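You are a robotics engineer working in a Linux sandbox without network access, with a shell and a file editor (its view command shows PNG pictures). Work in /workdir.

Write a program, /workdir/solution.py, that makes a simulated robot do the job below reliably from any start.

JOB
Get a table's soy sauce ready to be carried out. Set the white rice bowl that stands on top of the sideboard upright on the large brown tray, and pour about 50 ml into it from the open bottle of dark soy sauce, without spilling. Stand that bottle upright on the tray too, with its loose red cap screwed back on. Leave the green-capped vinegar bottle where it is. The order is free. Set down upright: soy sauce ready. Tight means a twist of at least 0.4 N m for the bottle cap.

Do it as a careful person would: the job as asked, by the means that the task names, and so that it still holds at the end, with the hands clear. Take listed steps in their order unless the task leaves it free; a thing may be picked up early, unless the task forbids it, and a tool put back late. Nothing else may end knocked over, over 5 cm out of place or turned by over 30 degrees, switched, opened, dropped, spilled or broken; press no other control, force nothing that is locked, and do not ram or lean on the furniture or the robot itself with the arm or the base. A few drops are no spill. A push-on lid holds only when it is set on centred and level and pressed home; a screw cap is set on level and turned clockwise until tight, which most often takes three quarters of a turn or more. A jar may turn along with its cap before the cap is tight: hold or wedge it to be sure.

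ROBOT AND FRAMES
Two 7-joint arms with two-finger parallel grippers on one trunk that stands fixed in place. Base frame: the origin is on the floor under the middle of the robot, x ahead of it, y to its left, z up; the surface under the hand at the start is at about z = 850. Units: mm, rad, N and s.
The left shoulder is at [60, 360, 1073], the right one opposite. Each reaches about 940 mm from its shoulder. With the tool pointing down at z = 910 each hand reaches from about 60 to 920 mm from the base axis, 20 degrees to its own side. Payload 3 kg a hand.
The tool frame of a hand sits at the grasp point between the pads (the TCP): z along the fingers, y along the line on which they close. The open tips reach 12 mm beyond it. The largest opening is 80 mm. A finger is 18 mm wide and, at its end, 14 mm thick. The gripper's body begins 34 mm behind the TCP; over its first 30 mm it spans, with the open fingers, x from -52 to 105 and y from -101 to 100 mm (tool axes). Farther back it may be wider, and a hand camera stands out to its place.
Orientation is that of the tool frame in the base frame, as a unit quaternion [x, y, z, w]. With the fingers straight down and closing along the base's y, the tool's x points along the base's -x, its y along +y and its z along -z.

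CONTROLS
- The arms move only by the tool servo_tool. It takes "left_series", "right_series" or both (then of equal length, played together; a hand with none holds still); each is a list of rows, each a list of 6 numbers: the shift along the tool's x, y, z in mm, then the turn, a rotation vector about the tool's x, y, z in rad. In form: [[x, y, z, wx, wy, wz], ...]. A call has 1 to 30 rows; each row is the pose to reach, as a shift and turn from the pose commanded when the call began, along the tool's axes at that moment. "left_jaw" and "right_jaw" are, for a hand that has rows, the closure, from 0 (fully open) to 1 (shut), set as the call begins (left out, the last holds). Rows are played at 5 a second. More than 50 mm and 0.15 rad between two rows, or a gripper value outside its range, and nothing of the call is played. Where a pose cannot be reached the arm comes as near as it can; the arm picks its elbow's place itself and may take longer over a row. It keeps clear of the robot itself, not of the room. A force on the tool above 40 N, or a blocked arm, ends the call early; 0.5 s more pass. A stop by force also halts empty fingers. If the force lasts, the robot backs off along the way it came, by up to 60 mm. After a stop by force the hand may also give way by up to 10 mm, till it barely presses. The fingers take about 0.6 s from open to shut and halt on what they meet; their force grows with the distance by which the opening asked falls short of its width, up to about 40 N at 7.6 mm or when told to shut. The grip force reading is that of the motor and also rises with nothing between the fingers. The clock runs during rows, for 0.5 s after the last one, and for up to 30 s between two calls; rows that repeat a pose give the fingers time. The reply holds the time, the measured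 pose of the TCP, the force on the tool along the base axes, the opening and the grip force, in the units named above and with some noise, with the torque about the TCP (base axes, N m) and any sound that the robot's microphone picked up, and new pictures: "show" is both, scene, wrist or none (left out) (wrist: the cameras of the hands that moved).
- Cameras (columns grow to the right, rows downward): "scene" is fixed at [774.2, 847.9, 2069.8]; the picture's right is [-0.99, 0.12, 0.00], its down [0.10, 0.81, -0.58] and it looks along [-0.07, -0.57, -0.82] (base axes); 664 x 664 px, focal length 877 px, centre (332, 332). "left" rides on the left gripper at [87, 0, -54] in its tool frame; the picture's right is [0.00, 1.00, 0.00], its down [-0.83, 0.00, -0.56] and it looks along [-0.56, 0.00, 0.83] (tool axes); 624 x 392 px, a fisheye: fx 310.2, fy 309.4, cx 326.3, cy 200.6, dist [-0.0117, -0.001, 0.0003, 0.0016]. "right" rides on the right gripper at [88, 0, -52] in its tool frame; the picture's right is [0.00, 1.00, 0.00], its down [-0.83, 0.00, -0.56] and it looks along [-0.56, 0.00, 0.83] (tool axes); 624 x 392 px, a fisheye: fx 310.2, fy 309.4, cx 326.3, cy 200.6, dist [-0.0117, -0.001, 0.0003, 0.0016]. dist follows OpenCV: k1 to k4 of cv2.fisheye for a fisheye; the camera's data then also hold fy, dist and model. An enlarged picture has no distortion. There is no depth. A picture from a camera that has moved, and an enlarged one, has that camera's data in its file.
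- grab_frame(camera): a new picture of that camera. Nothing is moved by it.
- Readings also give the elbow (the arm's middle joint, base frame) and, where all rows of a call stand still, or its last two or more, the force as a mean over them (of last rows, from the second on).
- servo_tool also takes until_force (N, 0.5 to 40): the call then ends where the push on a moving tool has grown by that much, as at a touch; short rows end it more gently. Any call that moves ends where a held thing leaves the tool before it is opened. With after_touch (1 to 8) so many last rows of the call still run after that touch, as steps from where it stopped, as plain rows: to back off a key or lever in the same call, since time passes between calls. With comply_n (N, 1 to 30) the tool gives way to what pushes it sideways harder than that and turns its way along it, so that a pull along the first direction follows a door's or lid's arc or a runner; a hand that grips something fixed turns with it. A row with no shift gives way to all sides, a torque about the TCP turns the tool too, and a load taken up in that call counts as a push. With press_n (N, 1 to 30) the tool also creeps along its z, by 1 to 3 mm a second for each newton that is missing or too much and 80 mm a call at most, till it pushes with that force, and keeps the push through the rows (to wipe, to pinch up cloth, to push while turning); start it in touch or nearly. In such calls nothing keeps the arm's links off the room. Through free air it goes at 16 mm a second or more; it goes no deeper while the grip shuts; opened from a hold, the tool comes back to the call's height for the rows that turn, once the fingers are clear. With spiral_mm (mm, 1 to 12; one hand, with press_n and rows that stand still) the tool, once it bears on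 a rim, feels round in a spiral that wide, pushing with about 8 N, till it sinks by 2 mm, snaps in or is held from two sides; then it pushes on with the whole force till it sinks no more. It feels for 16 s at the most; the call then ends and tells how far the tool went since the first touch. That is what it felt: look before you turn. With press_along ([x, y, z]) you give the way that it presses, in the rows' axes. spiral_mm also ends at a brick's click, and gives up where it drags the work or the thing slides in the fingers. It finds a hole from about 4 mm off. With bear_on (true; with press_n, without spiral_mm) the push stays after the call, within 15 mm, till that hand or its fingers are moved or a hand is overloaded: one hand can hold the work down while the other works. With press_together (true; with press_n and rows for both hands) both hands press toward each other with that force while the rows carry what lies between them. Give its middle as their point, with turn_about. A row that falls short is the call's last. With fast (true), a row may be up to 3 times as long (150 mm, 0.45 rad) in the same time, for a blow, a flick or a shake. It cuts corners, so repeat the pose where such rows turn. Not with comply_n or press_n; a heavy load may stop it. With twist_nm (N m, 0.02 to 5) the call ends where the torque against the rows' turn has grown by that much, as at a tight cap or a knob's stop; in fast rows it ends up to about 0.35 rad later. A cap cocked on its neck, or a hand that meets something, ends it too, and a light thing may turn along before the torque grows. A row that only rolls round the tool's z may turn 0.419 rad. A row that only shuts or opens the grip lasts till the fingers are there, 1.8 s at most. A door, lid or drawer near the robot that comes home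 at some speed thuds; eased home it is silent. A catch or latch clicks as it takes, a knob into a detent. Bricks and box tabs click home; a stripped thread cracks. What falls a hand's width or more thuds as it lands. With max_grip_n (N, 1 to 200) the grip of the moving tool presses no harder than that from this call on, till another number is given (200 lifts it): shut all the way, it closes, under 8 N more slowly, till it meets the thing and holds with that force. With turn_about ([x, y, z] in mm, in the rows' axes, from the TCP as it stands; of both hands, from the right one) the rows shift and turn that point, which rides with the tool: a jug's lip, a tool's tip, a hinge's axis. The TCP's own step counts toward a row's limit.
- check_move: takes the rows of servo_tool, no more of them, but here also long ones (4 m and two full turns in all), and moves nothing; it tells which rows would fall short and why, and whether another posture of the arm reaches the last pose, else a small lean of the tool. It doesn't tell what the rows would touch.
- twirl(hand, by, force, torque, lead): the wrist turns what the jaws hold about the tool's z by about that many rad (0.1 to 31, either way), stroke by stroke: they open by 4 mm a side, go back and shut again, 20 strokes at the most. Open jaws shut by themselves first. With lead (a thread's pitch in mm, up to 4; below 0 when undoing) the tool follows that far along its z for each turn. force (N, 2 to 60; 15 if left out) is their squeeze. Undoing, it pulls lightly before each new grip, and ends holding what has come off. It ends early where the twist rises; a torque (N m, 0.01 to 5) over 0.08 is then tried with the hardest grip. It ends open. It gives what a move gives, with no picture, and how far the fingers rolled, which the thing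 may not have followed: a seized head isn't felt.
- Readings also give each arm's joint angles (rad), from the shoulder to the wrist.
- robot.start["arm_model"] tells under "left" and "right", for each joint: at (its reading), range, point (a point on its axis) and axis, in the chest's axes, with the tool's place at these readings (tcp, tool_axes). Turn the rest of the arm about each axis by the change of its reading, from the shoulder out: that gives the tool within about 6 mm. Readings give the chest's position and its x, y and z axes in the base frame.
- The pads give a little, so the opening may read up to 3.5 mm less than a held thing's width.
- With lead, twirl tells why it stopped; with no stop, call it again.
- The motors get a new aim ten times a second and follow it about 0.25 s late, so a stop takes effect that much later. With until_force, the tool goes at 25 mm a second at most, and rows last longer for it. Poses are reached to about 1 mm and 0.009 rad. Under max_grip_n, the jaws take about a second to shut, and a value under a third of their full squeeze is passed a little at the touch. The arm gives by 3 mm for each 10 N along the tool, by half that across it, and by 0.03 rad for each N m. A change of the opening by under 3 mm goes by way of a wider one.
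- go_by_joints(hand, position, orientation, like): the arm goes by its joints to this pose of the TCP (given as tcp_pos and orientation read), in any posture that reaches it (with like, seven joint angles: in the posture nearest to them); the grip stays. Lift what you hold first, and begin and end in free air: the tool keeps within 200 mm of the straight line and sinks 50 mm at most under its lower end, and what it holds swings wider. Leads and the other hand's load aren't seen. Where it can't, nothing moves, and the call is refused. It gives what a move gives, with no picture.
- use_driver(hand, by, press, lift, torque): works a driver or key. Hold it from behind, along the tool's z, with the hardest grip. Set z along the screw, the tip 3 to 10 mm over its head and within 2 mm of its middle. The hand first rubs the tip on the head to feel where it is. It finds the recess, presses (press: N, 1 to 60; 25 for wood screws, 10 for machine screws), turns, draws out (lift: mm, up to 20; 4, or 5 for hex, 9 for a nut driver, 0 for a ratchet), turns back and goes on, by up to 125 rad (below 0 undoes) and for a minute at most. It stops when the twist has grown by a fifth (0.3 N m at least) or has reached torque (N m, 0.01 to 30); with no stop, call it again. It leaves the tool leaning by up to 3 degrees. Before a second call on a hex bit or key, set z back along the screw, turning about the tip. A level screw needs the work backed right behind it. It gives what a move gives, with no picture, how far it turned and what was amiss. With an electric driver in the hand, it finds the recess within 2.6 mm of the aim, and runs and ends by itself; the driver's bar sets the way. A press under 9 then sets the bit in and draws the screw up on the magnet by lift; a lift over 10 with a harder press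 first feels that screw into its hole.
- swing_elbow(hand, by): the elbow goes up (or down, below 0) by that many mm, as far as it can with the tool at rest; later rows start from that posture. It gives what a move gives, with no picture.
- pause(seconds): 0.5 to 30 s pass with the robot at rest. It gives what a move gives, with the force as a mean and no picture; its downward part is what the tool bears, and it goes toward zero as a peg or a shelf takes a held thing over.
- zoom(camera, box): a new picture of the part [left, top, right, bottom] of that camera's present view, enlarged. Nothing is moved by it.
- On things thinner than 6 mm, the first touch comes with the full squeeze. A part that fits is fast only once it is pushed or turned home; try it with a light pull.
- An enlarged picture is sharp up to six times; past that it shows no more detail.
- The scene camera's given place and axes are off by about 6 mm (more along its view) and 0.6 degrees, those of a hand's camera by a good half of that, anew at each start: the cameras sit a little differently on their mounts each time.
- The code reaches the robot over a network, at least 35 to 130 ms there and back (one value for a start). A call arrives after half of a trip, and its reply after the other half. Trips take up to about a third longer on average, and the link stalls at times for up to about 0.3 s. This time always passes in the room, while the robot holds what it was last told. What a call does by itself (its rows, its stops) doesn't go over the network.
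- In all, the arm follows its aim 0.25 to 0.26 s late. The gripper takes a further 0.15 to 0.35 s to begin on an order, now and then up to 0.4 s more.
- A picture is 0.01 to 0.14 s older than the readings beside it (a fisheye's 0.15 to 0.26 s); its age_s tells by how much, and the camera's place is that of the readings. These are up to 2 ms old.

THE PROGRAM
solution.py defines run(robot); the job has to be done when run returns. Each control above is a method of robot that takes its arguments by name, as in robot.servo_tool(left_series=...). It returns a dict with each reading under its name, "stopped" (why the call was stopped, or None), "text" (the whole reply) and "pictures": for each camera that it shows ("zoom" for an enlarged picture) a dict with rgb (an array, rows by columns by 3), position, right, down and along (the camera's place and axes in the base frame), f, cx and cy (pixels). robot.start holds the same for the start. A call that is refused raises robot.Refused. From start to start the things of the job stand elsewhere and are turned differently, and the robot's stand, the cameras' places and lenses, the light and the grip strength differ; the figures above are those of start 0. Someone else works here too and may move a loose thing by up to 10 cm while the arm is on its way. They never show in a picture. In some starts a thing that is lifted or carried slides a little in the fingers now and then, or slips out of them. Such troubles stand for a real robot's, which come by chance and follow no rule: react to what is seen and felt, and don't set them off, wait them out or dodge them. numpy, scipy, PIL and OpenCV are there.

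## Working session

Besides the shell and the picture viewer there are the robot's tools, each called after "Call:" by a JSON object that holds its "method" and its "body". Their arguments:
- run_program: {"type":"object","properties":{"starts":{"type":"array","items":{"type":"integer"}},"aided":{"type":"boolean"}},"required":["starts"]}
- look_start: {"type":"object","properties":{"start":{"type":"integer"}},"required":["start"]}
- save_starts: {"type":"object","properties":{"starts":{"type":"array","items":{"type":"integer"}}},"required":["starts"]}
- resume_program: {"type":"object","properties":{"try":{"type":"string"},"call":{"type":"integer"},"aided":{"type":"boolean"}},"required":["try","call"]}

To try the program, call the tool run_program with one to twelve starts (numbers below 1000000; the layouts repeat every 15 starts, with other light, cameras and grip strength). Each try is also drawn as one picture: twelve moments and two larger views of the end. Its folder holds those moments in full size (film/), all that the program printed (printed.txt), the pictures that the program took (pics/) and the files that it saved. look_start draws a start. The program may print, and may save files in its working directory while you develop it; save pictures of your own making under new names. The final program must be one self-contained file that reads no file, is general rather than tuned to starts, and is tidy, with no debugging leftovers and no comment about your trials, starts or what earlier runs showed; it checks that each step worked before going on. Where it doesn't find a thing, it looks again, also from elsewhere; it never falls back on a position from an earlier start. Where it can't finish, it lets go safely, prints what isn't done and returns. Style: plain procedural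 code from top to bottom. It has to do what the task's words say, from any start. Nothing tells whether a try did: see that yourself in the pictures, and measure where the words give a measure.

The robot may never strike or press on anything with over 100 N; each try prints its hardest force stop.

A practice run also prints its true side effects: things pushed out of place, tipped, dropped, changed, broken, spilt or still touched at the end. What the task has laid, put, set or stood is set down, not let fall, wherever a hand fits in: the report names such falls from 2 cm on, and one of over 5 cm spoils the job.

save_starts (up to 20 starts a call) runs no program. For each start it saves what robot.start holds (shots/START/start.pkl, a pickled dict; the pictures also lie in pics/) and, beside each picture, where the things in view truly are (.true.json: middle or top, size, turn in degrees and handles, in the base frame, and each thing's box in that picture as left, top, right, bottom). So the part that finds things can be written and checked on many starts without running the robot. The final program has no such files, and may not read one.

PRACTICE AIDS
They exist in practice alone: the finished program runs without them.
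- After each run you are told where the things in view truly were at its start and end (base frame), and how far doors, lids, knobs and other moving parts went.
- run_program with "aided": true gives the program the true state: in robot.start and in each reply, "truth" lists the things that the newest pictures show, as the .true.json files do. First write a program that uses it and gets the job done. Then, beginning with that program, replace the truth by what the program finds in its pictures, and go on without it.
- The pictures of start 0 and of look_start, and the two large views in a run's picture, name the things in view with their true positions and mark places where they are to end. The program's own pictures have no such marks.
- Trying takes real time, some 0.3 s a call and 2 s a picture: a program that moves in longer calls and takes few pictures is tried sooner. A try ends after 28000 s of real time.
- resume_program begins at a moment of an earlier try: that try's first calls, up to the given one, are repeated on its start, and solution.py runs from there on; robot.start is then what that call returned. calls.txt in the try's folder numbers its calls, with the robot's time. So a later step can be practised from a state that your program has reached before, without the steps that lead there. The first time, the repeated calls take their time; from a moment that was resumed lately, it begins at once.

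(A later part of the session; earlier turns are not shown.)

```bash
cd /workdir && ls p w runs && cat w/build.sh && wc -l p/*.py && cat p/a_head.py p/b_arm.py p/c_see.py
```

```text
p:
a_head.py
b_arm.py
c_see.py
d_fit.py
e_clear.py
f_move.py
g_look.py
h_grip.py
i_pour.py
j_cap.py
k_job.py

runs:
002_start2
003_start8
004_start2
005_start2
006_start2
007_start2
008_start17
008_start2
009_start2
012_start0
012_start1
012_start2
012_start3
012_start4
012_start5
012_start6
012_start7
013_start10
013_start11
013_start12
013_start13
013_start14
013_start8
013_start9
014_start10
014_start7
015_start4
015_start7
016_start1
016_start11
016_start20
016_start23
016_start3
016_start9

w:
base.py
build.sh
dev.py
e1.py
e2.py
e3.py
e4.py
e5.py
e6.py
e7.py
e8.py
e9.py
ed.py
full.py
kin.py
lay.py
m1.py
mock.py
mot.py
o1.txt
o2.txt
sheet.py
sheet0.png
sheet1.png
sheet2.png
t1.py
t10.py
t11.py
t2.py
t3.py
t4.py
t5.py
t6.py
t7.py
t8.py
t9.py
v.png
v1.py
v2.py
v3.py
#!/bin/bash
cd /workdir
cat p/[a-k]_*.py > w/full.py
if [ -n "$1" ]; then cat w/full.py "$@" > solution.py; else cp w/full.py solution.py; fi
python3 -m py_compile solution.py && wc -l solution.py
   49 p/a_head.py
   94 p/b_arm.py
  151 p/c_see.py
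   65 p/d_fit.py
  109 p/e_clear.py
   99 p/f_move.py
  133 p/g_look.py
  228 p/h_grip.py
   95 p/i_pour.py
  111 p/j_cap.py
  150 p/k_job.py
 1284 total
"""Puts the rice bowl on the tray, pours about 50 ml of soy sauce into it, screws the
bottle's cap back on and stands the bottle on the tray. Units: mm, rad, N, s."""
import functools
import heapq
import itertools
import math

import cv2
import numpy as np
from scipy.optimize import least_squares
from scipy.spatial.distance import cdist
from scipy.spatial.transform import Rotation

rad = math.radians
UP = np.array([0., 0., 1.])
HANDS = ('left', 'right')

TABLE = 850.                      # height of the sideboard's top
TRAY_FLOOR, TRAY_RIM = 4., 22.    # above the table
TRAY_OUTER = np.array([215., 160.])
TRAY_FLAT = np.array([185., 130.])
BOWL_HEIGHT, BOTTLE_HEIGHT = 59., 133.
RING_HEIGHT = 115.5               # the red ring under the bottle's thread
CAP_HEIGHT = 16.
SEATED, CLOSED = 139., 137.       # the cap's top over the bottle's foot, before and after screwing

# Radius and height of the upright cylinder that holds each thing.
BULK = {'bowl': (54, 59), 'bottle': (25, 137), 'cap': (15, 16), 'vinegar': (25, 137),
        'tin': (52, 116), 'pot': (150, 247)}

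SEEN_Y = (-600., 620.)            # the stretch of the sideboard that is looked over and worked on
LIFT = 25.                        # a carried thing's least height over its floor
HOVER = 178.                      # the TCP's height for looking down on the bottle or the bowl
WANTED = 50.                      # ml of sauce
TIGHT = 0.6                       # N m aimed for on the cap

STATE = {}                        # the newest readings
ARM = {}                          # each arm's kinematic model
WORLD = {}                        # each thing's foot point; the tray's pose; the table's edges
ROUGH = {}                        # each thing's foot point as the last survey gave it
MOUNT = {}                        # each hand camera's offset from its given place, in its own axes
WOOD = {}                         # the table's colour in each hand camera
GRIP = {}                         # the grip that each hand has on a thing, or is about to take
CARRYING = set()                  # the hands that have lifted their thing
DONE = set()                      # what has been achieved so far


class Trouble(Exception):
    """A step could not be done as planned."""


# ---------------------------------------------------------------- the arms

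def read_arms(start):
    axes, origin = np.array(start['chest axes'], float).T, np.array(start['chest position'], float)
    for hand in HANDS:
        model = start['arm_model'][hand]
        axis = np.array(model['axis']) @ axes.T
        axis /= np.linalg.norm(axis, axis=1)[:, None]
        ARM[hand] = dict(at=np.array(model['at']), limits=np.array(model['range']).T, axis=axis,
                         cross=np.array([[[0, -z, y], [z, 0, -x], [-y, x, 0]] for x, y, z in axis]),
                         point=np.array(model['point']) @ axes.T + origin,
                         tcp=axes @ model['tcp'] + origin, tool=axes @ np.array(model['tool_axes']).T)


def forward(hand, q):
    """The tool's place and axes, and each joint's point and axis, at the joint angles q."""
    arm = ARM[hand]
    change = (q - arm['at'])[:, None, None]
    turns = np.eye(3) + np.sin(change) * arm['cross'] + (1 - np.cos(change)) * (arm['cross'] @ arm['cross'])
    R, shift, points, axes = np.eye(3), np.zeros(3), [], []
    for turn, point, axis in zip(turns, arm['point'], arm['axis']):
        points.append(R @ point + shift)
        axes.append(R @ axis)
        R = R @ turn
        shift = points[-1] - R @ point
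    return R @ arm['tcp'] + shift, R @ arm['tool'], np.array(points), np.array(axes)


def rotation(vector):
    return cv2.Rodrigues(np.array(vector, float))[0]


def turn_between(R0, R1):
    """The rotation vector, in base axes, that takes R0 to R1."""
    return cv2.Rodrigues(R1 @ R0.T)[0][:, 0]


def inverse(hand, target, q, margin):
    """Joint angles near q that reach a pose and stay a margin inside their limits, or None."""
    low, high = ARM[hand]['limits'] + [[margin], [-margin]]
    q = np.clip(q, low, high)
    for _ in range(40):
        p, R, points, axes = forward(hand, q)
        error = np.r_[(target[0] - p) / 300, turn_between(R, target[1])]
        if np.linalg.norm(error) < 2e-3:
            return q
        J = np.vstack([np.cross(axes, p - points).T / 300, axes.T])
        for _ in range(2):
            step = J.T @ np.linalg.solve(J @ J.T + 1e-3 * np.eye(6), error)
            J[:, ((q <= low) & (step < 0)) | ((q >= high) & (step > 0))] = 0
        q = np.clip(q + step * min(1, 0.4 / (abs(step).max() + 1e-9)), low, high)
    return None


def frame(azimuth, pitch):
    """Tool axes with the fingers toward an azimuth and pitched down; the camera is on top."""
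    z = np.array([math.cos(azimuth) * math.cos(pitch), math.sin(azimuth) * math.cos(pitch), -math.sin(pitch)])
    x = np.array([math.cos(azimuth) * math.sin(pitch), math.sin(azimuth) * math.sin(pitch), math.cos(pitch)])
    return np.c_[x, np.cross(z, x), z]


def heading(azimuth):
    return np.array([math.cos(azimuth), math.sin(azimuth), 0.])


def posture(hand, target):
    """Joint angles for a pose with the elbow up, or None."""
    if target[1][2, 2] > -0.6:
        return inverse(hand, target, np.array([0.3, 0.4, 0.2, 2.2, 1.4, 1.2, 0.5]), 0.2)
    way = target[0] - ARM[hand]['point'][1]
    swing = math.atan2(way[1], way[0]) * ARM[hand]['axis'][0, 2]
    q = np.array([swing, 0.2, 0., 1.7, 0., 1.2, ARM[hand]['limits'][:, 6].mean()])
    _, R, _, axes = forward(hand, q)
    q[6] += turn_between(R, target[1]) @ axes[6]
    return inverse(hand, target, q, 0.2)


def between(a, b, share):
    return a[0] + share * (b[0] - a[0]), rotation(share * turn_between(a[1], b[1])) @ a[1]


def steps_needed(a, b, shift, turn):
    return max(1, math.ceil(max(np.linalg.norm(b[0] - a[0]) / shift, np.linalg.norm(turn_between(a[1], b[1])) / turn)))


def spread(poses):
    """Close poses along the straight legs from one pose to the next."""
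    path = [poses[0]]
    for a, b in zip(poses, poses[1:]):
        n = steps_needed(a, b, 20., 0.15)
        path += [between(a, b, (k + 1) / n) for k in range(n)]
    return path


# ---------------------------------------------------------------- pictures

def make_view(hand, picture):
    axes = np.array([picture['right'], picture['down'], picture['along']], float)
    return dict(hand=hand, rgb=np.asarray(picture['rgb'], np.float32), axes=axes,
                position=np.array(picture['position'], float) + MOUNT[hand] @ axes,
                focal=np.array([picture['f'], picture.get('fy', picture['f'])], float),
                centre=np.array([picture['cx'], picture['cy']], float),
                dist=picture['dist'] if picture.get('model') == 'fisheye' else None)


def project(view, points):
    q = (points - view['position']) @ view['axes'].T
    if view['dist'] is None:
        scale = 1 / np.maximum(q[..., 2], 1e-3)
    else:
        r = np.hypot(q[..., 0], q[..., 1]) + 1e-9
        t = np.arctan2(r, q[..., 2])
        scale = t * np.polyval([*view['dist'][::-1], 1], t * t) / r
    return view['centre'] + view['focal'] * q[..., :2] * scale[..., None]


def sample(image, pixels, outside=0.):
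    pixels = pixels.astype(np.float32)
    return cv2.remap(image, pixels[..., 0], pixels[..., 1], cv2.INTER_LINEAR, borderValue=(outside,) * 4)


def plane(xs, ys, z):
    x, y = np.meshgrid(xs, ys, indexing='ij')
    return np.dstack([x, y, np.full(x.shape, z)])


def ramp(value, zero, one):
    return np.clip((value - zero) / (one - zero), 0, 1)


def add_cues(view):
    """Adds soft colour masks to a wide view. They are relative to the table's wood, whose
    colour is learnt from each camera's first view, so light and colour cast drop out."""
    logs = np.log(cv2.GaussianBlur(view['rgb'], (0, 0), 0.7) + 4)
    colour = np.dstack([logs.mean(2), logs[..., 0] - logs[..., 1], logs[..., 2] - logs[..., 1]])
    if view['hand'] not in WOOD:
        table = plane(np.arange(560, 940, 10.), np.arange(-300, 300, 10.), TABLE)
        WOOD[view['hand']] = np.nanmedian(sample(colour, project(view, table), np.nan), axis=(0, 1))
    light, red, blue = (colour - WOOD[view['hand']]).transpose(2, 0, 1)
    wooden = (abs(red) < 0.05) & (abs(blue) < 0.05) & (abs(light) < 0.7)
    if wooden.mean() > 0.03:
        light = light - np.median(light[wooden])
    grey = ramp(red, -0.08, -0.18)
    view.update(seen=(view['rgb'].sum(2) > 0).astype(np.float32), light=light, grey=grey,
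                white=grey * ramp(light, 0.3, 0.7), dark=ramp(light, -0.2, -0.6),
                red=ramp(red, 0.15, 0.4) * ramp(blue, 0.22, 0.14), reddish=np.clip(red, -0.2, 0.2) * 5,
                pink=ramp(red, 0.08, 0.2) * ramp(blue, 0.12, 0.2), green=ramp(red, -0.35, -0.55) * ramp(blue, 0.05, -0.1),
                yellow=np.clip(-blue, -0.08, 0.15) * 10)
    return view


# ---------------------------------------------------------------- finding things roughly

CELL = 3.
# What each thing looks like: level annuli as (cue, height over the foot, inner radius, outer radius, weight).
PATTERN = {
    'bowl': (('white', 59, 42, 50, 1), ('white', 59, 58, 68, -1)),
    'cap': (('red', 11, 0, 13, 1), ('red', 11, 22, 30, -1)),
    'closed bottle': (('red', 130, 0, 13, 1), ('red', 130, 25, 33, -1)),
    'vinegar': (('green', 129, 0, 12, 1), ('green', 129, 26, 34, -1)),
    'tin': (('pink', 105.5, 0, 44, 1), ('pink', 105.5, 50, 60, -1)),
    'pot': (('white', 190, 90, 110, 0.7), ('white', 190, 125, 140, -0.7), ('grey', 25, 90, 110, 1), ('grey', 25, 125, 140, -1)),
    'bottle': (('grey', 15, 0, 20, 0.4), ('grey', 45, 0, 20, 0.4), ('grey', 15, 32, 42, -0.4), ('grey', 45, 32, 42, -0.4),
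               ('dark', 12, 0, 20, 0.3), ('dark', 55, 0, 20, 0.3), ('dark', 30, 32, 42, -0.6),
               ('reddish', 115.5, 11, 16, 0.6), ('reddish', 115.5, 18, 24, -0.6)),
}


def annulus(inner, outer):
    n = int(outer / CELL) + 1
    r = np.hypot(*np.mgrid[-n:n + 1, -n:n + 1]) * CELL
    kernel = ramp(r, inner - CELL, inner) * ramp(r, outer + CELL / 2, outer - CELL / 2)
    return (kernel / kernel.sum()).astype(np.float32)


def candidates(views, pattern, low, high, floor=TABLE, count=3):
    """The places between the corners low and high that match a pattern best, as (score, foot point)."""
    pad = max(part[3] for part in PATTERN[pattern])
    xs, ys = (np.arange(a - pad, b + pad, CELL) for a, b in zip(low, high))
    total, weight = np.zeros((2, len(xs), len(ys)))
    for view in views:
        pixels = {h: project(view, plane(xs, ys, floor + h)) for h in {part[1] for part in PATTERN[pattern]}}
        seen = sample(view['seen'], pixels[max(pixels)])
        weight += seen
        for cue, height, inner, outer, share in PATTERN[pattern]:
            total += seen * share * cv2.filter2D(sample(view[cue], pixels[height]), -1, annulus(inner, outer))
    feet = plane(xs, ys, floor)
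    score = np.where(((feet[..., :2] >= low) & (feet[..., :2] <= high)).all(2), total / np.maximum(weight, 1), -9)
    found = []
    for _ in range(count):
        best = np.unravel_index(score.argmax(), score.shape)
        found.append((score[best], feet[best]))
        score[np.linalg.norm(feet - feet[best], axis=2) < 40] = -9
    return found


def tray_distance(points, half, corner):
    """Signed distance of points (in the tray's axes) from a rounded rectangle."""
    d = abs(points) - (half - corner)
    return np.linalg.norm(np.maximum(d, 0), axis=-1) + np.minimum(d.max(-1), 0) - corner


def turned(yaw):
    return np.array([[math.cos(yaw), -math.sin(yaw)], [math.sin(yaw), math.cos(yaw)]])


def find_tray(views, low, high, yaws):
    """Matches the tray's rim, which is yellower than the wood. Gives score, middle and yaw."""
    cell, n = 4., 70
    xs, ys = (np.arange(a - n * cell, b + n * cell, cell) for a, b in zip(low, high))
    feet = plane(xs, ys, TABLE + 15)
    image = np.zeros(feet.shape[:2], np.float32)
    for view in views:
        flat = sample(view['yellow'], project(view, feet))
        image += np.clip(flat - cv2.GaussianBlur(flat, (0, 0), 4), -0.4, 0.4) / len(views)
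    offsets = np.mgrid[-n:n + 1, -n:n + 1].transpose(1, 2, 0) * cell
    best = (-1., None, None)
    for yaw in yaws:
        d = tray_distance(offsets @ turned(yaw), TRAY_OUTER, 45.)
        band = np.exp(-((d + 12) / 7) ** 2)
        score = cv2.matchTemplate(image, (band / band.sum()).astype(np.float32), cv2.TM_CCORR)
        i, j = np.unravel_index(score.argmax(), score.shape)
        if score[i, j] > best[0]:
            best = (score[i, j], feet[i + n, j + n, :2], yaw)
    return best


def find_edges(views):
    """The table's front edge and the wall, as parallel lines: their normal and both offsets along it."""
    us, vs = np.arange(350, 1200, 2.), np.arange(-250, 450, 10.)
    best = (0., None, None)
    for yaw in np.radians(np.arange(-10, 10.5, 1)):
        points = plane(us, vs, TABLE)
        points[..., :2] = points[..., :2] @ turned(yaw).T
        light = np.concatenate([sample(view['light'], project(view, points)) for view in views], axis=1)
        steps = np.median(light[4:] - light[:-4], axis=1)
        if steps.max() > best[0]:
            best = (steps.max(), yaw, steps)
    _, yaw, steps = best
    middle = us[2:-2]
    wall = middle[np.where(middle > 800, steps, 0).argmax()]
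    front = middle[np.where(middle < wall - 300, steps, 0).argmax()]
    return turned(yaw)[:, 0], front, wall
```

```bash
cd /workdir && cat p/d_fit.py p/e_clear.py p/f_move.py p/g_look.py
```

```text
# ---------------------------------------------------------------- measuring things closely

# The circles (radius, height over the foot) whose outline is fitted.
OUTLINE = {
    'bowl': ((53.5, 58.5), (49, 37), (42.8, 23), (34, 10), (23, 0)),
    'bottle': ((15.15, RING_HEIGHT - 0.5), (15.15, RING_HEIGHT + 0.2)),
    'cap': ((15, 0), (15, 15), (14.2, 16)),
    'closed bottle': ((15.15, RING_HEIGHT - 0.5), (15, CLOSED - 1), (14.2, CLOSED)),
}


def outline(view, shape, foot, R):
    """Points of a shape (relative to its foot) evenly spread along its outline in a view,
    and the outline's outward normals there. Stretches that show badly are left out."""
    a = np.linspace(0, 2 * math.pi, 96, endpoint=False)
    model = np.concatenate([np.c_[r * np.cos(a), r * np.sin(a), np.full(len(a), h)] for r, h in OUTLINE[shape]])
    pixels = project(view, foot + model @ R.T)
    hull = cv2.convexHull(pixels.astype(np.float32), returnPoints=False)[:, 0]
    hull = np.r_[hull, hull[0]]
    length = np.r_[0, np.cumsum(np.linalg.norm(np.diff(pixels[hull], axis=0), axis=1))]
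    at = np.linspace(0, length[-1], 90, endpoint=False)
    points = np.stack([np.interp(at, length, model[hull, k]) for k in range(3)], axis=1)
    pixels = project(view, foot + points @ R.T)
    along = np.roll(pixels, -1, axis=0) - np.roll(pixels, 1, axis=0)
    normals = np.c_[along[:, 1], -along[:, 0]] / np.linalg.norm(along, axis=1)[:, None]
    normals *= np.sign(np.sum(normals * (pixels - pixels.mean(0))))
    good = ((pixels > 4) & (pixels < np.array(view['rgb'].shape[1::-1]) - 5)).all(1)
    if shape == 'bowl':
        good &= points[:, 2] > 55
    if shape == 'bottle':
        eye = ((view['position'] - foot) @ R)[:2]
        good &= points[:, :2] @ eye / np.linalg.norm(eye) > -5
    return points[good] @ R.T, normals[good]


def fit_outline(view, shape, foot, R=np.eye(3), reach=8.):
    """Shifts a shape till its outline lies on the picture's edges. Gives its foot point and
    the share of the outline that was found."""
    rgb = cv2.GaussianBlur(view['rgb'], (0, 0), 1.)
    if shape == 'bowl':
        image = np.log(rgb[..., 2] + 20)
    else:
        image = (rgb[..., 0] - rgb[..., 1]) / (rgb[..., 0] + rgb[..., 1] + 30) * 2
    share = 0.
    for reach in (reach, reach / 2, 1.5, 1.):
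        points, normals = outline(view, shape, foot, R)
        if len(points) < 15:
            return foot, 0.
        scale = view['focal'][0] / np.linalg.norm(foot + points.mean(0) - view['position'])
        pixels = project(view, foot + points)
        offsets = np.arange(-reach * scale - 4, reach * scale + 4, 0.25)
        profile = sample(image, pixels[:, None] + offsets[:, None] * normals[:, None], np.nan)
        fall = np.nan_to_num(profile[:, :-12] - profile[:, 12:])
        edges = pixels + offsets[6 + fall.argmax(1), None] * normals
        strong = fall.max(1) > 0.04
        if strong.sum() < 15:
            return foot, 0.

        def misfit(p):
            return np.sum((project(view, p + points[strong]) - edges[strong]) * normals[strong], axis=1) / scale
        fit = least_squares(misfit, foot, loss='cauchy', f_scale=max(reach / 8, 0.5 / scale))
        foot, share = fit.x, np.sum(abs(fit.fun) < max(0.35, 1 / scale)) / len(points)
    return foot, share


# ---------------------------------------------------------------- keeping clear of things

def block(xs, ys, zs):
    lines = [np.linspace(a, b, 2 + int(abs(b - a) / 26)) for a, b in (xs, ys, zs)]
    return np.stack(np.meshgrid(*lines), -1).reshape(-1, 3)


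# Points that fill the gripper's body, its mount, the camera and the wrist, in tool axes.
HAND_BODY = np.concatenate([
    block((-20, 20), (-101, 101), (-34, -45)), block((-32, 32), (-101, 101), (-60, -100)),
    block((-40, 40), (-101, 101), (-110, -155)), block((-42, 42), (-42, 42), (-175, -250)),
    block((-52, -29), (-16, 16), (-42, -78)), block((70, 105), (-14, 14), (-36, -72)),
    block((35, 70), (-8, 8), (-55, -90))])


@functools.cache
def hand_shape(opening):
    half = opening / 2
    return np.concatenate([HAND_BODY] + [block((-10, 10), (side * half, side * (half + thick)), zs)
                                         for side in (-1, 1) for thick, zs in ((14, (12, -8)), (30, (-20, -34)))])


def loaded_shape(grip):
    radius, height = BULK[grip['name']]
    load = np.array([radius * heading(a) + z * UP for a in np.arange(12) * math.pi / 6 for z in (0, height / 2, height)])
    return np.concatenate([hand_shape(grip['opening']), grip['foot'] + load @ grip['axes'].T])


def arm_balls(hand, q):
    """Centres and radii of balls that cover the forearm (the first six) and the hand."""
    p, R, points, _ = forward(hand, q)
    on_hand = np.array([[0, 0, -207], [0, 60, -125], [0, -60, -125], [0, 60, -65], [0, -60, -65], [87, 0, -54]])
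    return np.r_[np.linspace(points[3], points[5], 6), p + on_hand @ R.T], np.array([62] * 6 + [55, 50, 50, 45, 45, 20])


def in_tray_axes(points):
    middle, yaw = WORLD['tray']
    return (points[..., :2] - middle) @ turned(yaw)


def inside_tray(foot):
    """How far a point lies inside the tray's flat floor; below zero outside it."""
    return -tray_distance(in_tray_axes(foot), TRAY_FLAT, 20.)


def on_floor(point):
    return np.r_[point[:2], TABLE + (TRAY_FLOOR if inside_tray(point) > 0 else 0.)]


def gaps(points, skip=None, hand=None):
    """Each point's distance from the wall, the tray's rim, the things and the other arm.
    Till the table has been looked over, all of it counts as taken."""
    def solid(aside, top):
        above = points[:, 2] - top
        return np.hypot(np.maximum(aside, 0), np.maximum(above, 0)) + np.minimum(np.maximum(aside, above), 0)
    found = [points[:, 2] - TABLE - BULK['pot'][1]]
    if 'tray' in WORLD:
        normal, front, wall = WORLD['edges']
        depth = points[:, :2] @ normal
        rim = np.maximum(tray_distance(in_tray_axes(points), TRAY_OUTER, 45.), inside_tray(points))
        found = [wall - depth, solid(rim, TABLE + TRAY_RIM), np.maximum(points[:, 1] - SEEN_Y[0], front - depth)]
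    for name, (radius, height) in BULK.items():
        if name != skip and name in WORLD:
            found.append(solid(np.linalg.norm(points[:, :2] - WORLD[name][:2], axis=1) - radius, WORLD[name][2] + height))
    if hand:
        other = HANDS[hand == 'left']
        centres, radii = arm_balls(other, joints(other))
        found.append((cdist(points, centres) - radii).min(1))
    return np.min(found, axis=0)


def room(hand, poses, shape, skip=None):
    """The least clearance of a hand's shape on its way through some poses."""
    return gaps(np.concatenate([p + shape @ R.T for p, R in spread(poses)]), skip, hand).min()


def follow(hand, poses, q, skip=None):
    """The joint angles after moving through some poses from q; None if the arm can't do it."""
    balls = []
    for target in spread(poses)[1:]:
        q = inverse(hand, target, q, 0.08)
        if q is None:
            return None
        balls.append(arm_balls(hand, q)[0][:6])
    return q if gaps(np.concatenate(balls), skip, hand).min() > 70 else None


def raised(target, level):
    return np.r_[target[0][:2], max(level, target[0][2])], target[1]


def safe_level(R):
    """The TCP height at which the whole hand is above the bottles."""
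    return TABLE + 158 - (hand_shape(80) @ R[2]).min()


def route(hand, start, goal, q, shape, skip):
    """A way up, across and down at the lowest clear level: its three poses and the last joint angles."""
    for lift in range(0, 280, 20):
        level = max(start[0][2], goal[0][2]) + lift
        up, over = raised(start, level), raised(goal, level)
        if room(hand, [up, over], shape, skip) > 18:
            if room(hand, [over, goal], shape, skip) < 5:
                return None
            q = follow(hand, [start, up, over, goal], q, skip)
            return None if q is None else ([up, over, goal], q)
    return None


# ---------------------------------------------------------------- moving

def remember(reply):
    STATE.update(reply)
    return reply


def pose(hand):
    return np.array(STATE[hand + '_tcp_pos'], float), Rotation.from_quat(STATE[hand + '_orientation']).as_matrix()


def joints(hand):
    return np.array(STATE[hand + '_joint angles'], float)


def gripping(hand):
    width = GRIP[hand]['width']
    return max(width / 3, width - 5) < STATE[hand + '_width'] < width + 5


def play(robot, hand, poses, **options):
    p0, R0 = pose(hand)
    rows = [np.r_[R0.T @ (p - p0), R0.T @ turn_between(R0, R)].tolist() for p, R in poses]
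    reply = remember(robot.servo_tool(**{hand + '_series': rows}, **options))
    if hand in CARRYING and not gripping(hand):
        CARRYING.remove(hand)
        raise Trouble(f"the {GRIP[hand]['name']} slipped out of the {hand} hand")
    return reply


def glide(robot, hand, goal, within=3., **options):
    """Moves smoothly in a straight line and makes sure that the hand got there."""
    for _ in range(3):
        start = pose(hand)
        if steps_needed(start, goal, within, 0.015) == 1:
            return
        n = steps_needed(start, goal, 26., 0.09) + 2
        if n > 30:
            glide(robot, hand, between(start, goal, 0.5), within, **options)
            return glide(robot, hand, goal, within, **options)
        shares = (1 - np.cos(np.arange(1, n + 1) / n * math.pi)) / 2
        reply = play(robot, hand, [between(start, goal, share) for share in shares], **options)
        if reply['stopped']:
            raise Trouble(f"the {hand} hand was stopped: {reply['stopped']}")
    if steps_needed(pose(hand), goal, 4., 0.03) > 1:
        raise Trouble(f'the {hand} hand fell short of its goal')


def feel_down(robot, hand, depth, force):
    """Sinks slowly till the hand is pushed back. Tells whether it was."""
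    p, R = pose(hand)
    poses = [(p - sunk * UP, R) for sunk in np.linspace(0, depth, 31)[1:]]
    return bool(play(robot, hand, poses, until_force=force)['stopped'])


def set_jaw(robot, hand, opening):
    remember(robot.servo_tool(**{hand + '_series': [[0.] * 6], hand + '_jaw': 1 - opening / 80}))


def pulled_in(hand, target, level):
    """A pose raised to a level, and drawn toward the shoulder so that it stays in reach."""
    p, R = raised(target, level)
    inward = (ARM[hand]['point'][1] - p) * [1, 1, 0]
    far = np.linalg.norm(inward)
    return p + inward / far * (p[2] - target[0][2]) * 0.5 * ramp(far, 550, 750), R


def fly(robot, hand, goal, q):
    """Takes an empty hand over everything to a pose that is also above everything, into the posture q."""
    glide(robot, hand, raised(pose(hand), safe_level(pose(hand)[1])))
    start, shape = pose(hand), hand_shape(80)
    for level in range(int(TABLE) + 220, int(TABLE) + 480, 40):
        up, over = pulled_in(hand, start, level), pulled_in(hand, goal, level)
        q0, q1 = follow(hand, [start, up], joints(hand)), follow(hand, [goal, over], q)
        if q0 is None or q1 is None or room(hand, [forward(hand, a)[:2] for a in np.linspace(q0, q1, 12)], shape) < 45:
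            continue
        glide(robot, hand, up)
        try:
            reply = remember(robot.go_by_joints(hand=hand, position=over[0].tolist(), like=q1.tolist(),
                                                orientation=Rotation.from_matrix(over[1]).as_quat().tolist()))
        except robot.Refused:
            continue
        if reply['stopped']:
            raise Trouble(f"the {hand} hand was stopped: {reply['stopped']}")
        return glide(robot, hand, goal)
    raise Trouble(f'no way was found for the {hand} arm')


def overlook(robot, hand, x, y, pitch=rad(97)):
    """Takes a hand to a high pose from which its camera sees the table."""
    target = np.array([x, y, TABLE + 410]), frame(math.pi, pitch)
    if steps_needed(pose(hand), target, 3., 0.015) > 1:
        fly(robot, hand, target, posture(hand, target))


def park(robot, hand):
    overlook(robot, hand, 470., 400. if hand == 'left' else -430.)


# ---------------------------------------------------------------- looking

def wide_view(robot, hand):
    return add_cues(make_view(hand, robot.grab_frame(camera=hand)['pictures'][hand]))


def closer(robot, view, shape, foot):
    """An enlarged view of a shape, unless it is large in the wide view already."""
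    radius, height = OUTLINE[shape][0]
    middle = foot + height * UP
    half = int(max(52, (radius + 18) * view['focal'][0] / np.linalg.norm(middle - view['position'])))
    if half > 130:
        return view
    u, v = np.clip(project(view, middle), half, np.array(view['rgb'].shape[1::-1]) - half).astype(int).tolist()
    reply = robot.zoom(camera=view['hand'], box=[u - half, v - half, u + half, v + half])
    return make_view(view['hand'], reply['pictures']['zoom'])


def shape_of(name):
    return 'closed bottle' if name == 'bottle' and 'cap on' in DONE else name


def search(views, name, low, high):
    """The good matches for a thing, best first, that lie on the table and aren't some other thing."""
    normal, front, wall = WORLD['edges']
    others = [other for other in ('pot', 'tin', 'vinegar', 'bowl') if other != name and other in WORLD]
    return [on_floor(foot) for score, foot in candidates(views, shape_of(name), low, high, count=5)
            if score > 0.4 and front < foot[:2] @ normal < wall
            and all(np.linalg.norm((foot - WORLD[other])[:2]) > BULK[other][0] + 5 for other in others)]


def read_table(views):
    """Finds the table's edges, the tray and all things in some views. Gives the names of what is missing."""
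    WORLD.clear()
    WORLD['edges'] = normal, front, wall = find_edges(views)
    low, high = np.array([front - 50, SEEN_Y[0]]), np.array([wall + 50, SEEN_Y[1]])
    _, middle, yaw = find_tray(views, low, high, np.radians(np.arange(0, 180, 6)))
    score, *WORLD['tray'] = find_tray(views, middle - 20, middle + 20, yaw + np.radians(np.arange(-5, 6)))
    missing = ['tray'] if score < 0.1 else []
    if candidates(views, 'closed bottle', low, high)[0][0] > max(0.4, candidates(views, 'cap', low, high)[0][0]):
        DONE.add('cap on')
    else:
        DONE.difference_update(('cap on', 'tight'))
    for name in ('pot', 'tin', 'vinegar', 'bowl', 'bottle') + (() if 'cap on' in DONE else ('cap',)):
        found = search(views, name, low, high)
        if found:
            WORLD[name] = ROUGH[name] = found[0]
        else:
            missing.append(name)
    return missing


def survey(robot):
    """Looks over the whole table with both hands; from more places if something isn't found."""
    views = []
    for hand in HANDS:
        park(robot, hand)
        set_jaw(robot, hand, 80)
        views.append(wide_view(robot, hand))
    for places in ((('left', 470., 100.), ('right', 470., -150.)),
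                   (('left', 620., 250., rad(72)), ('left', 600., 0., rad(72)), ('right', 600., -200., rad(72)))):
        for hand, *place in places:
            overlook(robot, hand, *place)
            views.append(wide_view(robot, hand))
            park(robot, hand)
        missing = read_table(views)
        if not missing:
            return
    needed = [name for name in missing if name in ('tray', 'bowl', 'bottle', 'cap')]
    if needed:
        raise Trouble('not found: ' + ', '.join(needed))


def check_neighbours(view):
    """Notes where the tin and the vinegar bottle are if a view shows them well away from their known places."""
    for name in WORLD.keys() & {'tin', 'vinegar'}:
        score, foot = candidates([view], name, WORLD[name][:2] - 110, WORLD[name][:2] + 110, count=1)[0]
        if score > 0.6 and np.linalg.norm(foot - WORLD[name]) > 30:
            WORLD[name] = ROUGH[name] = foot


def locate(robot, hand, name):
    """Measures a standing thing from near by, also if it has been moved a little."""
    view, shape = wide_view(robot, hand), shape_of(name)
    check_neighbours(view)
    for guess in [WORLD[name]] + search([view], name, WORLD[name][:2] - 130, WORLD[name][:2] + 130)[:3]:
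        foot, share = fit_outline(closer(robot, view, shape, guess), shape, guess)
        if share > 0.6 and abs(foot[2] - on_floor(foot)[2]) < 12:
            break
    else:
        raise Trouble(f'the {name} is not standing where it was')
    WORLD[name] = on_floor(foot)
    # The survey errs alike for things that stand close together.
    if name == 'cap' and np.linalg.norm(WORLD[name] - ROUGH[name]) < 15:
        WORLD.update({other: ROUGH[other] + WORLD[name] - ROUGH[name] for other in WORLD.keys() & {'tin', 'vinegar'}})
    return foot, view


def tray_moved(robot, hand):
    """Looks at the tray again. If it has clearly gone elsewhere, notes that and says so."""
    middle, yaw = WORLD['tray']
    view = wide_view(robot, hand)
    stayed = find_tray([view], middle - 12, middle + 12, yaw + np.radians([-3, 0, 3]))[0]
    score, *tray = find_tray([view], middle - 120, middle + 120, yaw + np.radians(np.arange(-30, 31, 3)))
    if score < max(0.1, 1.5 * stayed):
        return False
    WORLD['tray'] = tray
    return True


def calibrate(robot, hand, name, azimuth):
    """Finds how a hand's camera sits on its mount, by looking at one thing from three sides."""
    equations, seen = [], []
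    for k, turn in enumerate(np.radians([-55, 55, 0])):
        target = WORLD[name] + HOVER * UP, frame(azimuth + turn, rad(90))
        if k == 0:
            q = posture(hand, target)
            if q is None:
                raise Trouble(f'the {hand} hand does not reach over the {name}')
            fly(robot, hand, target, q)
        glide(robot, hand, target)
        foot, view = locate(robot, hand, name)
        equations.append(np.c_[np.eye(3)[:, :2], -view['axes'].T])
        seen.append(foot - on_floor(foot)[2] * UP)
    equations, seen = np.concatenate(equations), np.concatenate(seen)
    solution = np.linalg.lstsq(equations, seen, rcond=None)[0]
    if abs(equations @ solution - seen).max() > 1.5:
        raise Trouble(f'the {name} did not stay put')
    WORLD[name] = on_floor(solution)
    MOUNT[hand] = MOUNT[hand] + solution[2:]
    DONE.add(hand + ' camera')
```

```bash
cd /workdir && cat p/h_grip.py p/i_pour.py
```

```text
# ---------------------------------------------------------------- picking up and setting down

def make_grip(name, azimuth, R, offset, way, opening, width, cost):
    """A way to hold a thing. It keeps, in tool axes, the thing's foot point and axes (x toward the
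    azimuth) and the way out to where the open hand is clear of it."""
    return dict(name=name, azimuth=azimuth, foot=-R.T @ offset, axes=R.T @ rotation(azimuth * UP), way=R.T @ way,
                opening=opening, width=width, cost=cost)


def rim_grips():
    """Pinches of the bowl's wall from above, leaning like the wall."""
    return [make_grip('bowl', azimuth, frame(azimuth, rad(90)) @ rotation([side * rad(11), 0, 0]),
                      side * 50.2 * heading(azimuth - rad(90)) + 49 * UP, 40 * UP, 40, 3.6, 2 * abs(azimuth - math.pi))
            for azimuth in np.radians(np.arange(0, 360, 15)) for side in (-1, 1)]


def top_grips(name, top, leans):
    """Grips from above on the cap, whether loose or on the bottle. A hand that leans toward its
    camera also grips a little to that side, which keeps its back off a neighbour."""
    return [make_grip(name, azimuth, frame(azimuth, rad(90 + lean)),
                      (top + abs(lean) / 9) * UP + max(lean, 0) / 4 * heading(azimuth), 35 * UP, 50, 28.6,
                      2 * abs(azimuth - rad(220)) + (12 + abs(lean) / 4 if lean else 0))
            for azimuth in np.radians(np.arange(40, 400, 15)) for lean in leans]


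def side_grip(azimuth, pitch, height, beyond, cost=0.):
    R = frame(azimuth, rad(pitch))
    return make_grip('bottle', azimuth, R, height * UP - beyond * heading(azimuth), -55 * R[:, 2], 80, 48.1,
                     cost + 5 * abs(azimuth + rad(80)))


SIDE_AZIMUTHS = np.radians(np.arange(-140, -19, 7.5))
LEANS = (0, 12, 24, -20, -40)


def pouring_grips():
    return [side_grip(azimuth, *style) for azimuth in SIDE_AZIMUTHS for style in ((12, 66, 2, 0), (19, 69, 3, 12))]


def holding_grips():
    """Low, level grips that leave room above the bottle for the other hand."""
    return [side_grip(azimuth, 8, 55, 4) for azimuth in SIDE_AZIMUTHS if rad(-106) < azimuth < rad(-44)]


def grip_pose(grip, foot, azimuth=None, tilt=0.):
    """The hand's pose when the gripped thing has its foot at a point, faces an azimuth and tilts that way."""
    R = rotation((grip['azimuth'] if azimuth is None else azimuth) * UP) @ rotation([0, tilt, 0]) @ grip['axes'].T
    return foot - R @ grip['foot'], R


def way_out(grip, at):
    """The poses from a grip to above everything."""
    near = at[0] + at[1] @ grip['way'], at[1]
    return [at, near, raised(near, safe_level(at[1]))]


def grip_room(hand, grip, at):
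    """The open hand's least clearance at a grip and on its way out."""
    shape = hand_shape(grip['opening']) @ at[1].T
    at, near, above = (p for p, _ in way_out(grip, at))
    return gaps(np.concatenate([p + shape for p in (at, (at + near) / 2, near, above)]), grip['name'], hand).min()


def usable(hand, grips, foot, least=5.):
    """The grips that can be taken on a thing at a place, with their joint angles. The roomy and cheap
    ones come first; a grip's room is only worked out when it could be the next."""
    queue = [(grip['cost'], k, False) for k, grip in enumerate(grips)]
    heapq.heapify(queue)
    while queue:
        cost, k, measured = heapq.heappop(queue)
        at = grip_pose(grips[k], foot)
        if measured:
            q = posture(hand, at)
            if q is not None and follow(hand, way_out(grips[k], at), q) is not None:
                yield grips[k], q
        elif (clear := grip_room(hand, grips[k], at)) > least:
            heapq.heappush(queue, (cost + max(30 - clear, 0), k, True))


def way_to_spot(hand, grip, start, q, spots):
    """The first of some spots to which a gripped thing can be carried and where it can be let go:
    the route, the foot point and the azimuth. A spot is a foot point and an azimuth, or None for any."""
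    for foot, azimuth in spots:
        for azimuth in grip['azimuth'] + np.radians([0, 45, -45, 90, -90]) if azimuth is None else [azimuth]:
            at = grip_pose(grip, foot, azimuth)
            if posture(hand, at) is None or grip_room(hand, grip, at) < 12:
                continue
            way = route(hand, start, grip_pose(grip, foot + LIFT * UP, azimuth), q, loaded_shape(grip), grip['name'])
            if way and follow(hand, [way[0][-1]] + way_out(grip, at), way[1], grip['name']) is not None:
                return way[0], foot, azimuth
    return None


def choose_grip(hand, grips, onward):
    """The best grip after which onward(hand, grip, lifted pose, joint angles) finds a way, or None."""
    foot = WORLD[grips[0]['name']]
    for grip, q in itertools.islice(usable(hand, grips, foot), 12):
        if onward(hand, grip, grip_pose(grip, foot + LIFT * UP), q):
            return grip
    return None


def take(robot, hand, grip):
    """Comes down to a thing, looking at it twice on the way, and shuts the fingers on it."""
    name = grip['name']
    for stage in (2, 1, 0):
        at = grip_pose(grip, WORLD[name])
        way, q = way_out(grip, at), posture(hand, at)
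        q = None if q is None else follow(hand, way, q)
        if q is None or grip_room(hand, grip, at) < 2:
            raise Trouble(f'the {name} has to be gripped another way')
        if stage == 2:
            fly(robot, hand, way[2], q)
            set_jaw(robot, hand, grip['opening'])
            locate(robot, hand, name)
        elif stage == 1:
            glide(robot, hand, way[2], within=8.)
            glide(robot, hand, way[1])
            before = WORLD[name]
            if np.linalg.norm((locate(robot, hand, name)[0] - before)[:2]) > 12:
                raise Trouble(f'the {name} has been moved')
        else:
            GRIP[hand] = dict(grip)
            glide(robot, hand, way[1])
            glide(robot, hand, at, within=0.7, until_force=4.)
    set_jaw(robot, hand, 0)
    if not gripping(hand):
        raise Trouble(f'the {hand} hand missed the {name}')


def pick_up(robot, hand, grip):
    take(robot, hand, grip)
    CARRYING.add(hand)
    p, R = pose(hand)
    glide(robot, hand, (p + LIFT * UP, R))


def check_seat(robot, hand, view=None):
    """Measures where the carried thing sits in the fingers, as it may have slid."""
    grip = GRIP[hand]
    shape = shape_of(grip['name'])
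    p, R = pose(hand)
    foot = p + R @ grip['foot']
    view = view or closer(robot, wide_view(robot, hand), shape, foot)
    foot, share = fit_outline(view, shape, foot, R @ grip['axes'], reach=6.)
    if share > 0.5:
        grip['foot'] = R.T @ (foot - p)
    return share > 0.5


def withdraw(robot, hand):
    """Opens the fingers and draws them off the thing."""
    CARRYING.discard(hand)
    grip = GRIP.pop(hand)
    set_jaw(robot, hand, grip['opening'])
    glide(robot, hand, way_out(grip, pose(hand))[1])


def set_down(robot, hand, spots):
    """Carries the thing to the first fitting spot that spots() names, stands it there and checks that it stands."""
    grip = GRIP[hand]
    for _ in range(3):
        plan = way_to_spot(hand, grip, pose(hand), joints(hand), spots())
        if plan is None:
            raise Trouble(f"no place was found for the {grip['name']}")
        (up, over, _), foot, azimuth = plan
        glide(robot, hand, up)
        glide(robot, hand, over)
        if inside_tray(foot) < 0 or not tray_moved(robot, hand):
            break
    if grip['name'] != 'bowl':
        check_seat(robot, hand)
    glide(robot, hand, grip_pose(grip, foot + LIFT * UP, azimuth))
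    if not feel_down(robot, hand, LIFT + 10, 3.):
        raise Trouble(f"nothing was felt under the {grip['name']}")
    WORLD[grip['name']] = foot
    withdraw(robot, hand)
    locate(robot, hand, grip['name'])


def move_thing(robot, hand, grips, spots):
    """Picks a thing up and sets it down at one of some spots. Tells whether this hand could."""
    places = spots()
    grip = choose_grip(hand, grips, lambda *state: way_to_spot(*state, places))
    if grip:
        pick_up(robot, hand, grip)
        set_down(robot, hand, spots)
    return bool(grip)


def ranked_places(cost, apart=35.):
    """Foot points all over the table, cheapest first and some way apart. Those that cost inf are left out."""
    normal, front, wall = WORLD['edges']
    points = plane(np.arange(front - 50, wall, 10.), np.arange(*SEEN_Y, 10.), TABLE).reshape(-1, 3)
    costs = cost(points)
    while np.isfinite(costs.min()):
        best = points[costs.argmin()]
        yield on_floor(best)
        costs[np.linalg.norm(points - best, axis=1) < apart] = np.inf


def table_places(name, ideal, space):
    """Free places for a thing on the bare table, near an ideal point and with some space round them if possible."""
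    def cost(points):
        normal, front, _ = WORLD['edges']
        free = gaps(points, name) - BULK[name][0]
        fits = (free > 20) & (inside_tray(points) < 0) & (points[:, :2] @ normal > front + BULK[name][0] + 30)
        return np.where(fits, np.linalg.norm(points[:, :2] - ideal, axis=1) + 4 * np.maximum(space - free, 0), np.inf)
    return ranked_places(cost)


def tray_places(name, ideal):
    """Free places for a thing well inside the tray, near an ideal point."""
    def cost(points):
        free = gaps(points, name) - BULK[name][0]
        fits = (free > 15) & (inside_tray(points) > 0)
        return np.where(fits, np.linalg.norm(points[:, :2] - ideal, axis=1) + 4 * np.maximum(40 - free, 0), np.inf)
    return ranked_places(cost)


def any_way_round(places, count=6):
    return [(foot, None) for foot in itertools.islice(places, count)]


def on_tray(name):
    return inside_tray(WORLD[name]) > BULK[name][0] - 5


# ---------------------------------------------------------------- pouring

# The bowl's inner wall as (radius, height over its foot), and the bottle's outer wall likewise.
BOWL_INSIDE = np.array([(20, 8.5), (28.5, 11), (32.5, 14.3), (35.6, 18), (38.7, 22.6), (42.6, 30), (45.7, 37), (47.8, 47.5)])
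BOTTLE_SIDE = np.array([(25, 0), (25, 81), (13, 112), (15, 115), (12, BOTTLE_HEIGHT)])
LOOK_TILT, FIRST_TILT, LAST_TILT = rad(54), rad(70), rad(102)
FLOW = 6.2 / rad(1)               # ml that leave the bottle for each further rad of tilt


def pour_pose(grip, bowl, azimuth, tilt):
    """The hand's pose with the bottle tilted and its lip over the bowl, as low as the rim allows.
    Up to LOOK_TILT the whole bottle stays above the rim, beyond it only the part over the bowl."""
    axes = rotation(azimuth * UP) @ rotation([0, tilt, 0])
    heights = np.linspace(0, BOTTLE_HEIGHT, 60)
    side = np.c_[np.interp(heights, *BOTTLE_SIDE.T[::-1]), np.zeros(60), heights] @ axes.T
    lip, side = side[-1], side - side[-1]
    span = 52 + 90 * ramp(tilt, LOOK_TILT + rad(14), LOOK_TILT)
    height = 9 - side[side @ heading(azimuth) > -span, 2].min()
    return grip_pose(grip, bowl + (BOWL_HEIGHT + height) * UP - 8 * heading(azimuth) - lip, azimuth, tilt)


def way_to_pour(hand, grip, start, q):
    """A route to over the bowl and an azimuth from which the bottle can be tilted all the way, or None."""
    for azimuth in np.radians([-90, -105, -75, -120]):
        path = [pour_pose(grip, WORLD['bowl'], azimuth, tilt) for tilt in np.linspace(0, LAST_TILT, 12)]
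        if room(hand, path, hand_shape(grip['width']), 'bottle') > 8:
            way = route(hand, start, path[0], q, loaded_shape(grip), 'bottle')
            if way and follow(hand, path, way[1], 'bottle') is not None:
                return way[0], azimuth
    return None


def pool_volume(view, bowl, azimuth):
    """The millilitres in the bowl, from the height at which its inner wall turns from dark to white."""
    heights = np.arange(BOWL_INSIDE[0, 1], BOWL_INSIDE[-1, 1], 0.1)
    radii = np.interp(heights, *BOWL_INSIDE.T[::-1])
    angles = azimuth + math.pi + np.radians(np.r_[-100:-34:3, 35:101:3])
    wall = bowl + np.array([radii[:, None] * heading(a) + heights[:, None] * UP for a in angles])
    shade = sample(view['rgb'][..., 2].copy(), project(view, wall), np.nan)
    shade = shade[np.isfinite(shade).mean(1) > 0.6]
    if len(shade) < 8:
        raise Trouble('the inside of the bowl is not in view')
    dark = shade < 0.55 * np.nanmedian(shade[:, heights > 35], axis=1)[:, None]
    wet = dark.sum(0) > 0.5 * np.isfinite(shade).sum(0)
    level = np.cumsum(np.r_[0, 2 * wet - 1]).argmax()
    return math.pi * np.sum(radii[:level] ** 2) * 0.1 / 1000


def bottle_tilt():
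    return math.acos(min(1., (pose('left')[1] @ GRIP['left']['axes'])[2, 2]))


def tilt_bottle(robot, azimuth, end, step, dwell=1):
    """Tilts the bottle about its lip by a step a row, the last 6 degrees upward more slowly. Gives the view then."""
    tilts = [bottle_tilt()]
    while tilts[-1] != end:
        limit = rad(0.7) if 0 < end - tilts[-1] < rad(6) else step
        tilts.append(np.clip(end, tilts[-1] - limit, tilts[-1] + limit))
    tilts = tilts[1:] + [end] * dwell
    for k in range(0, len(tilts), 30):
        poses = [pour_pose(GRIP['left'], WORLD['bowl'], azimuth, tilt) for tilt in tilts[k:k + 30]]
        reply = play(robot, 'left', poses, show='wrist' if k + 30 >= len(tilts) else 'none')
        if reply['stopped']:
            raise Trouble(f"the pouring hand was stopped: {reply['stopped']}")
    return make_view('left', reply['pictures']['left'])


def read_bowl(robot, view, azimuth):
    """Checks in the pouring hand's view that bottle and bowl are where they should be. Gives the millilitres."""
    check_seat(robot, 'left', view)
    bowl, share = fit_outline(view, 'bowl', WORLD['bowl'])
    if share < 0.4 or np.linalg.norm(bowl - WORLD['bowl']) > 12:
        raise Trouble('the bowl is not under the bottle')
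    WORLD['bowl'] = on_floor(bowl)
    return pool_volume(view, bowl, azimuth)


def pour(robot, azimuth):
    """Tilts the bottle on till it runs, and then pours smaller and smaller portions. After each the
    bottle is tilted back, as only a pool at rest can be measured well. Gives the millilitres."""
    def tilt_and_read(*how):
        return read_bowl(robot, tilt_bottle(robot, azimuth, *how), azimuth)

    volume, tilt, running = tilt_and_read(LOOK_TILT, rad(3)), FIRST_TILT, False
    while volume < WANTED - 2.5 and tilt < LAST_TILT:
        lacking = WANTED - volume
        step = min(lacking, 4 + 0.6 * lacking) / FLOW
        tilt += step if running else min(step, rad(2.5))
        running |= abs(tilt_and_read(tilt, rad(3), 14 if running else 4) - volume) > 1
        if running:
            tilt_bottle(robot, azimuth, tilt - rad(14), rad(4), 10)
            volume = np.mean([tilt_and_read(tilt - rad(14), rad(4)) for _ in range(2)])
    return volume
```

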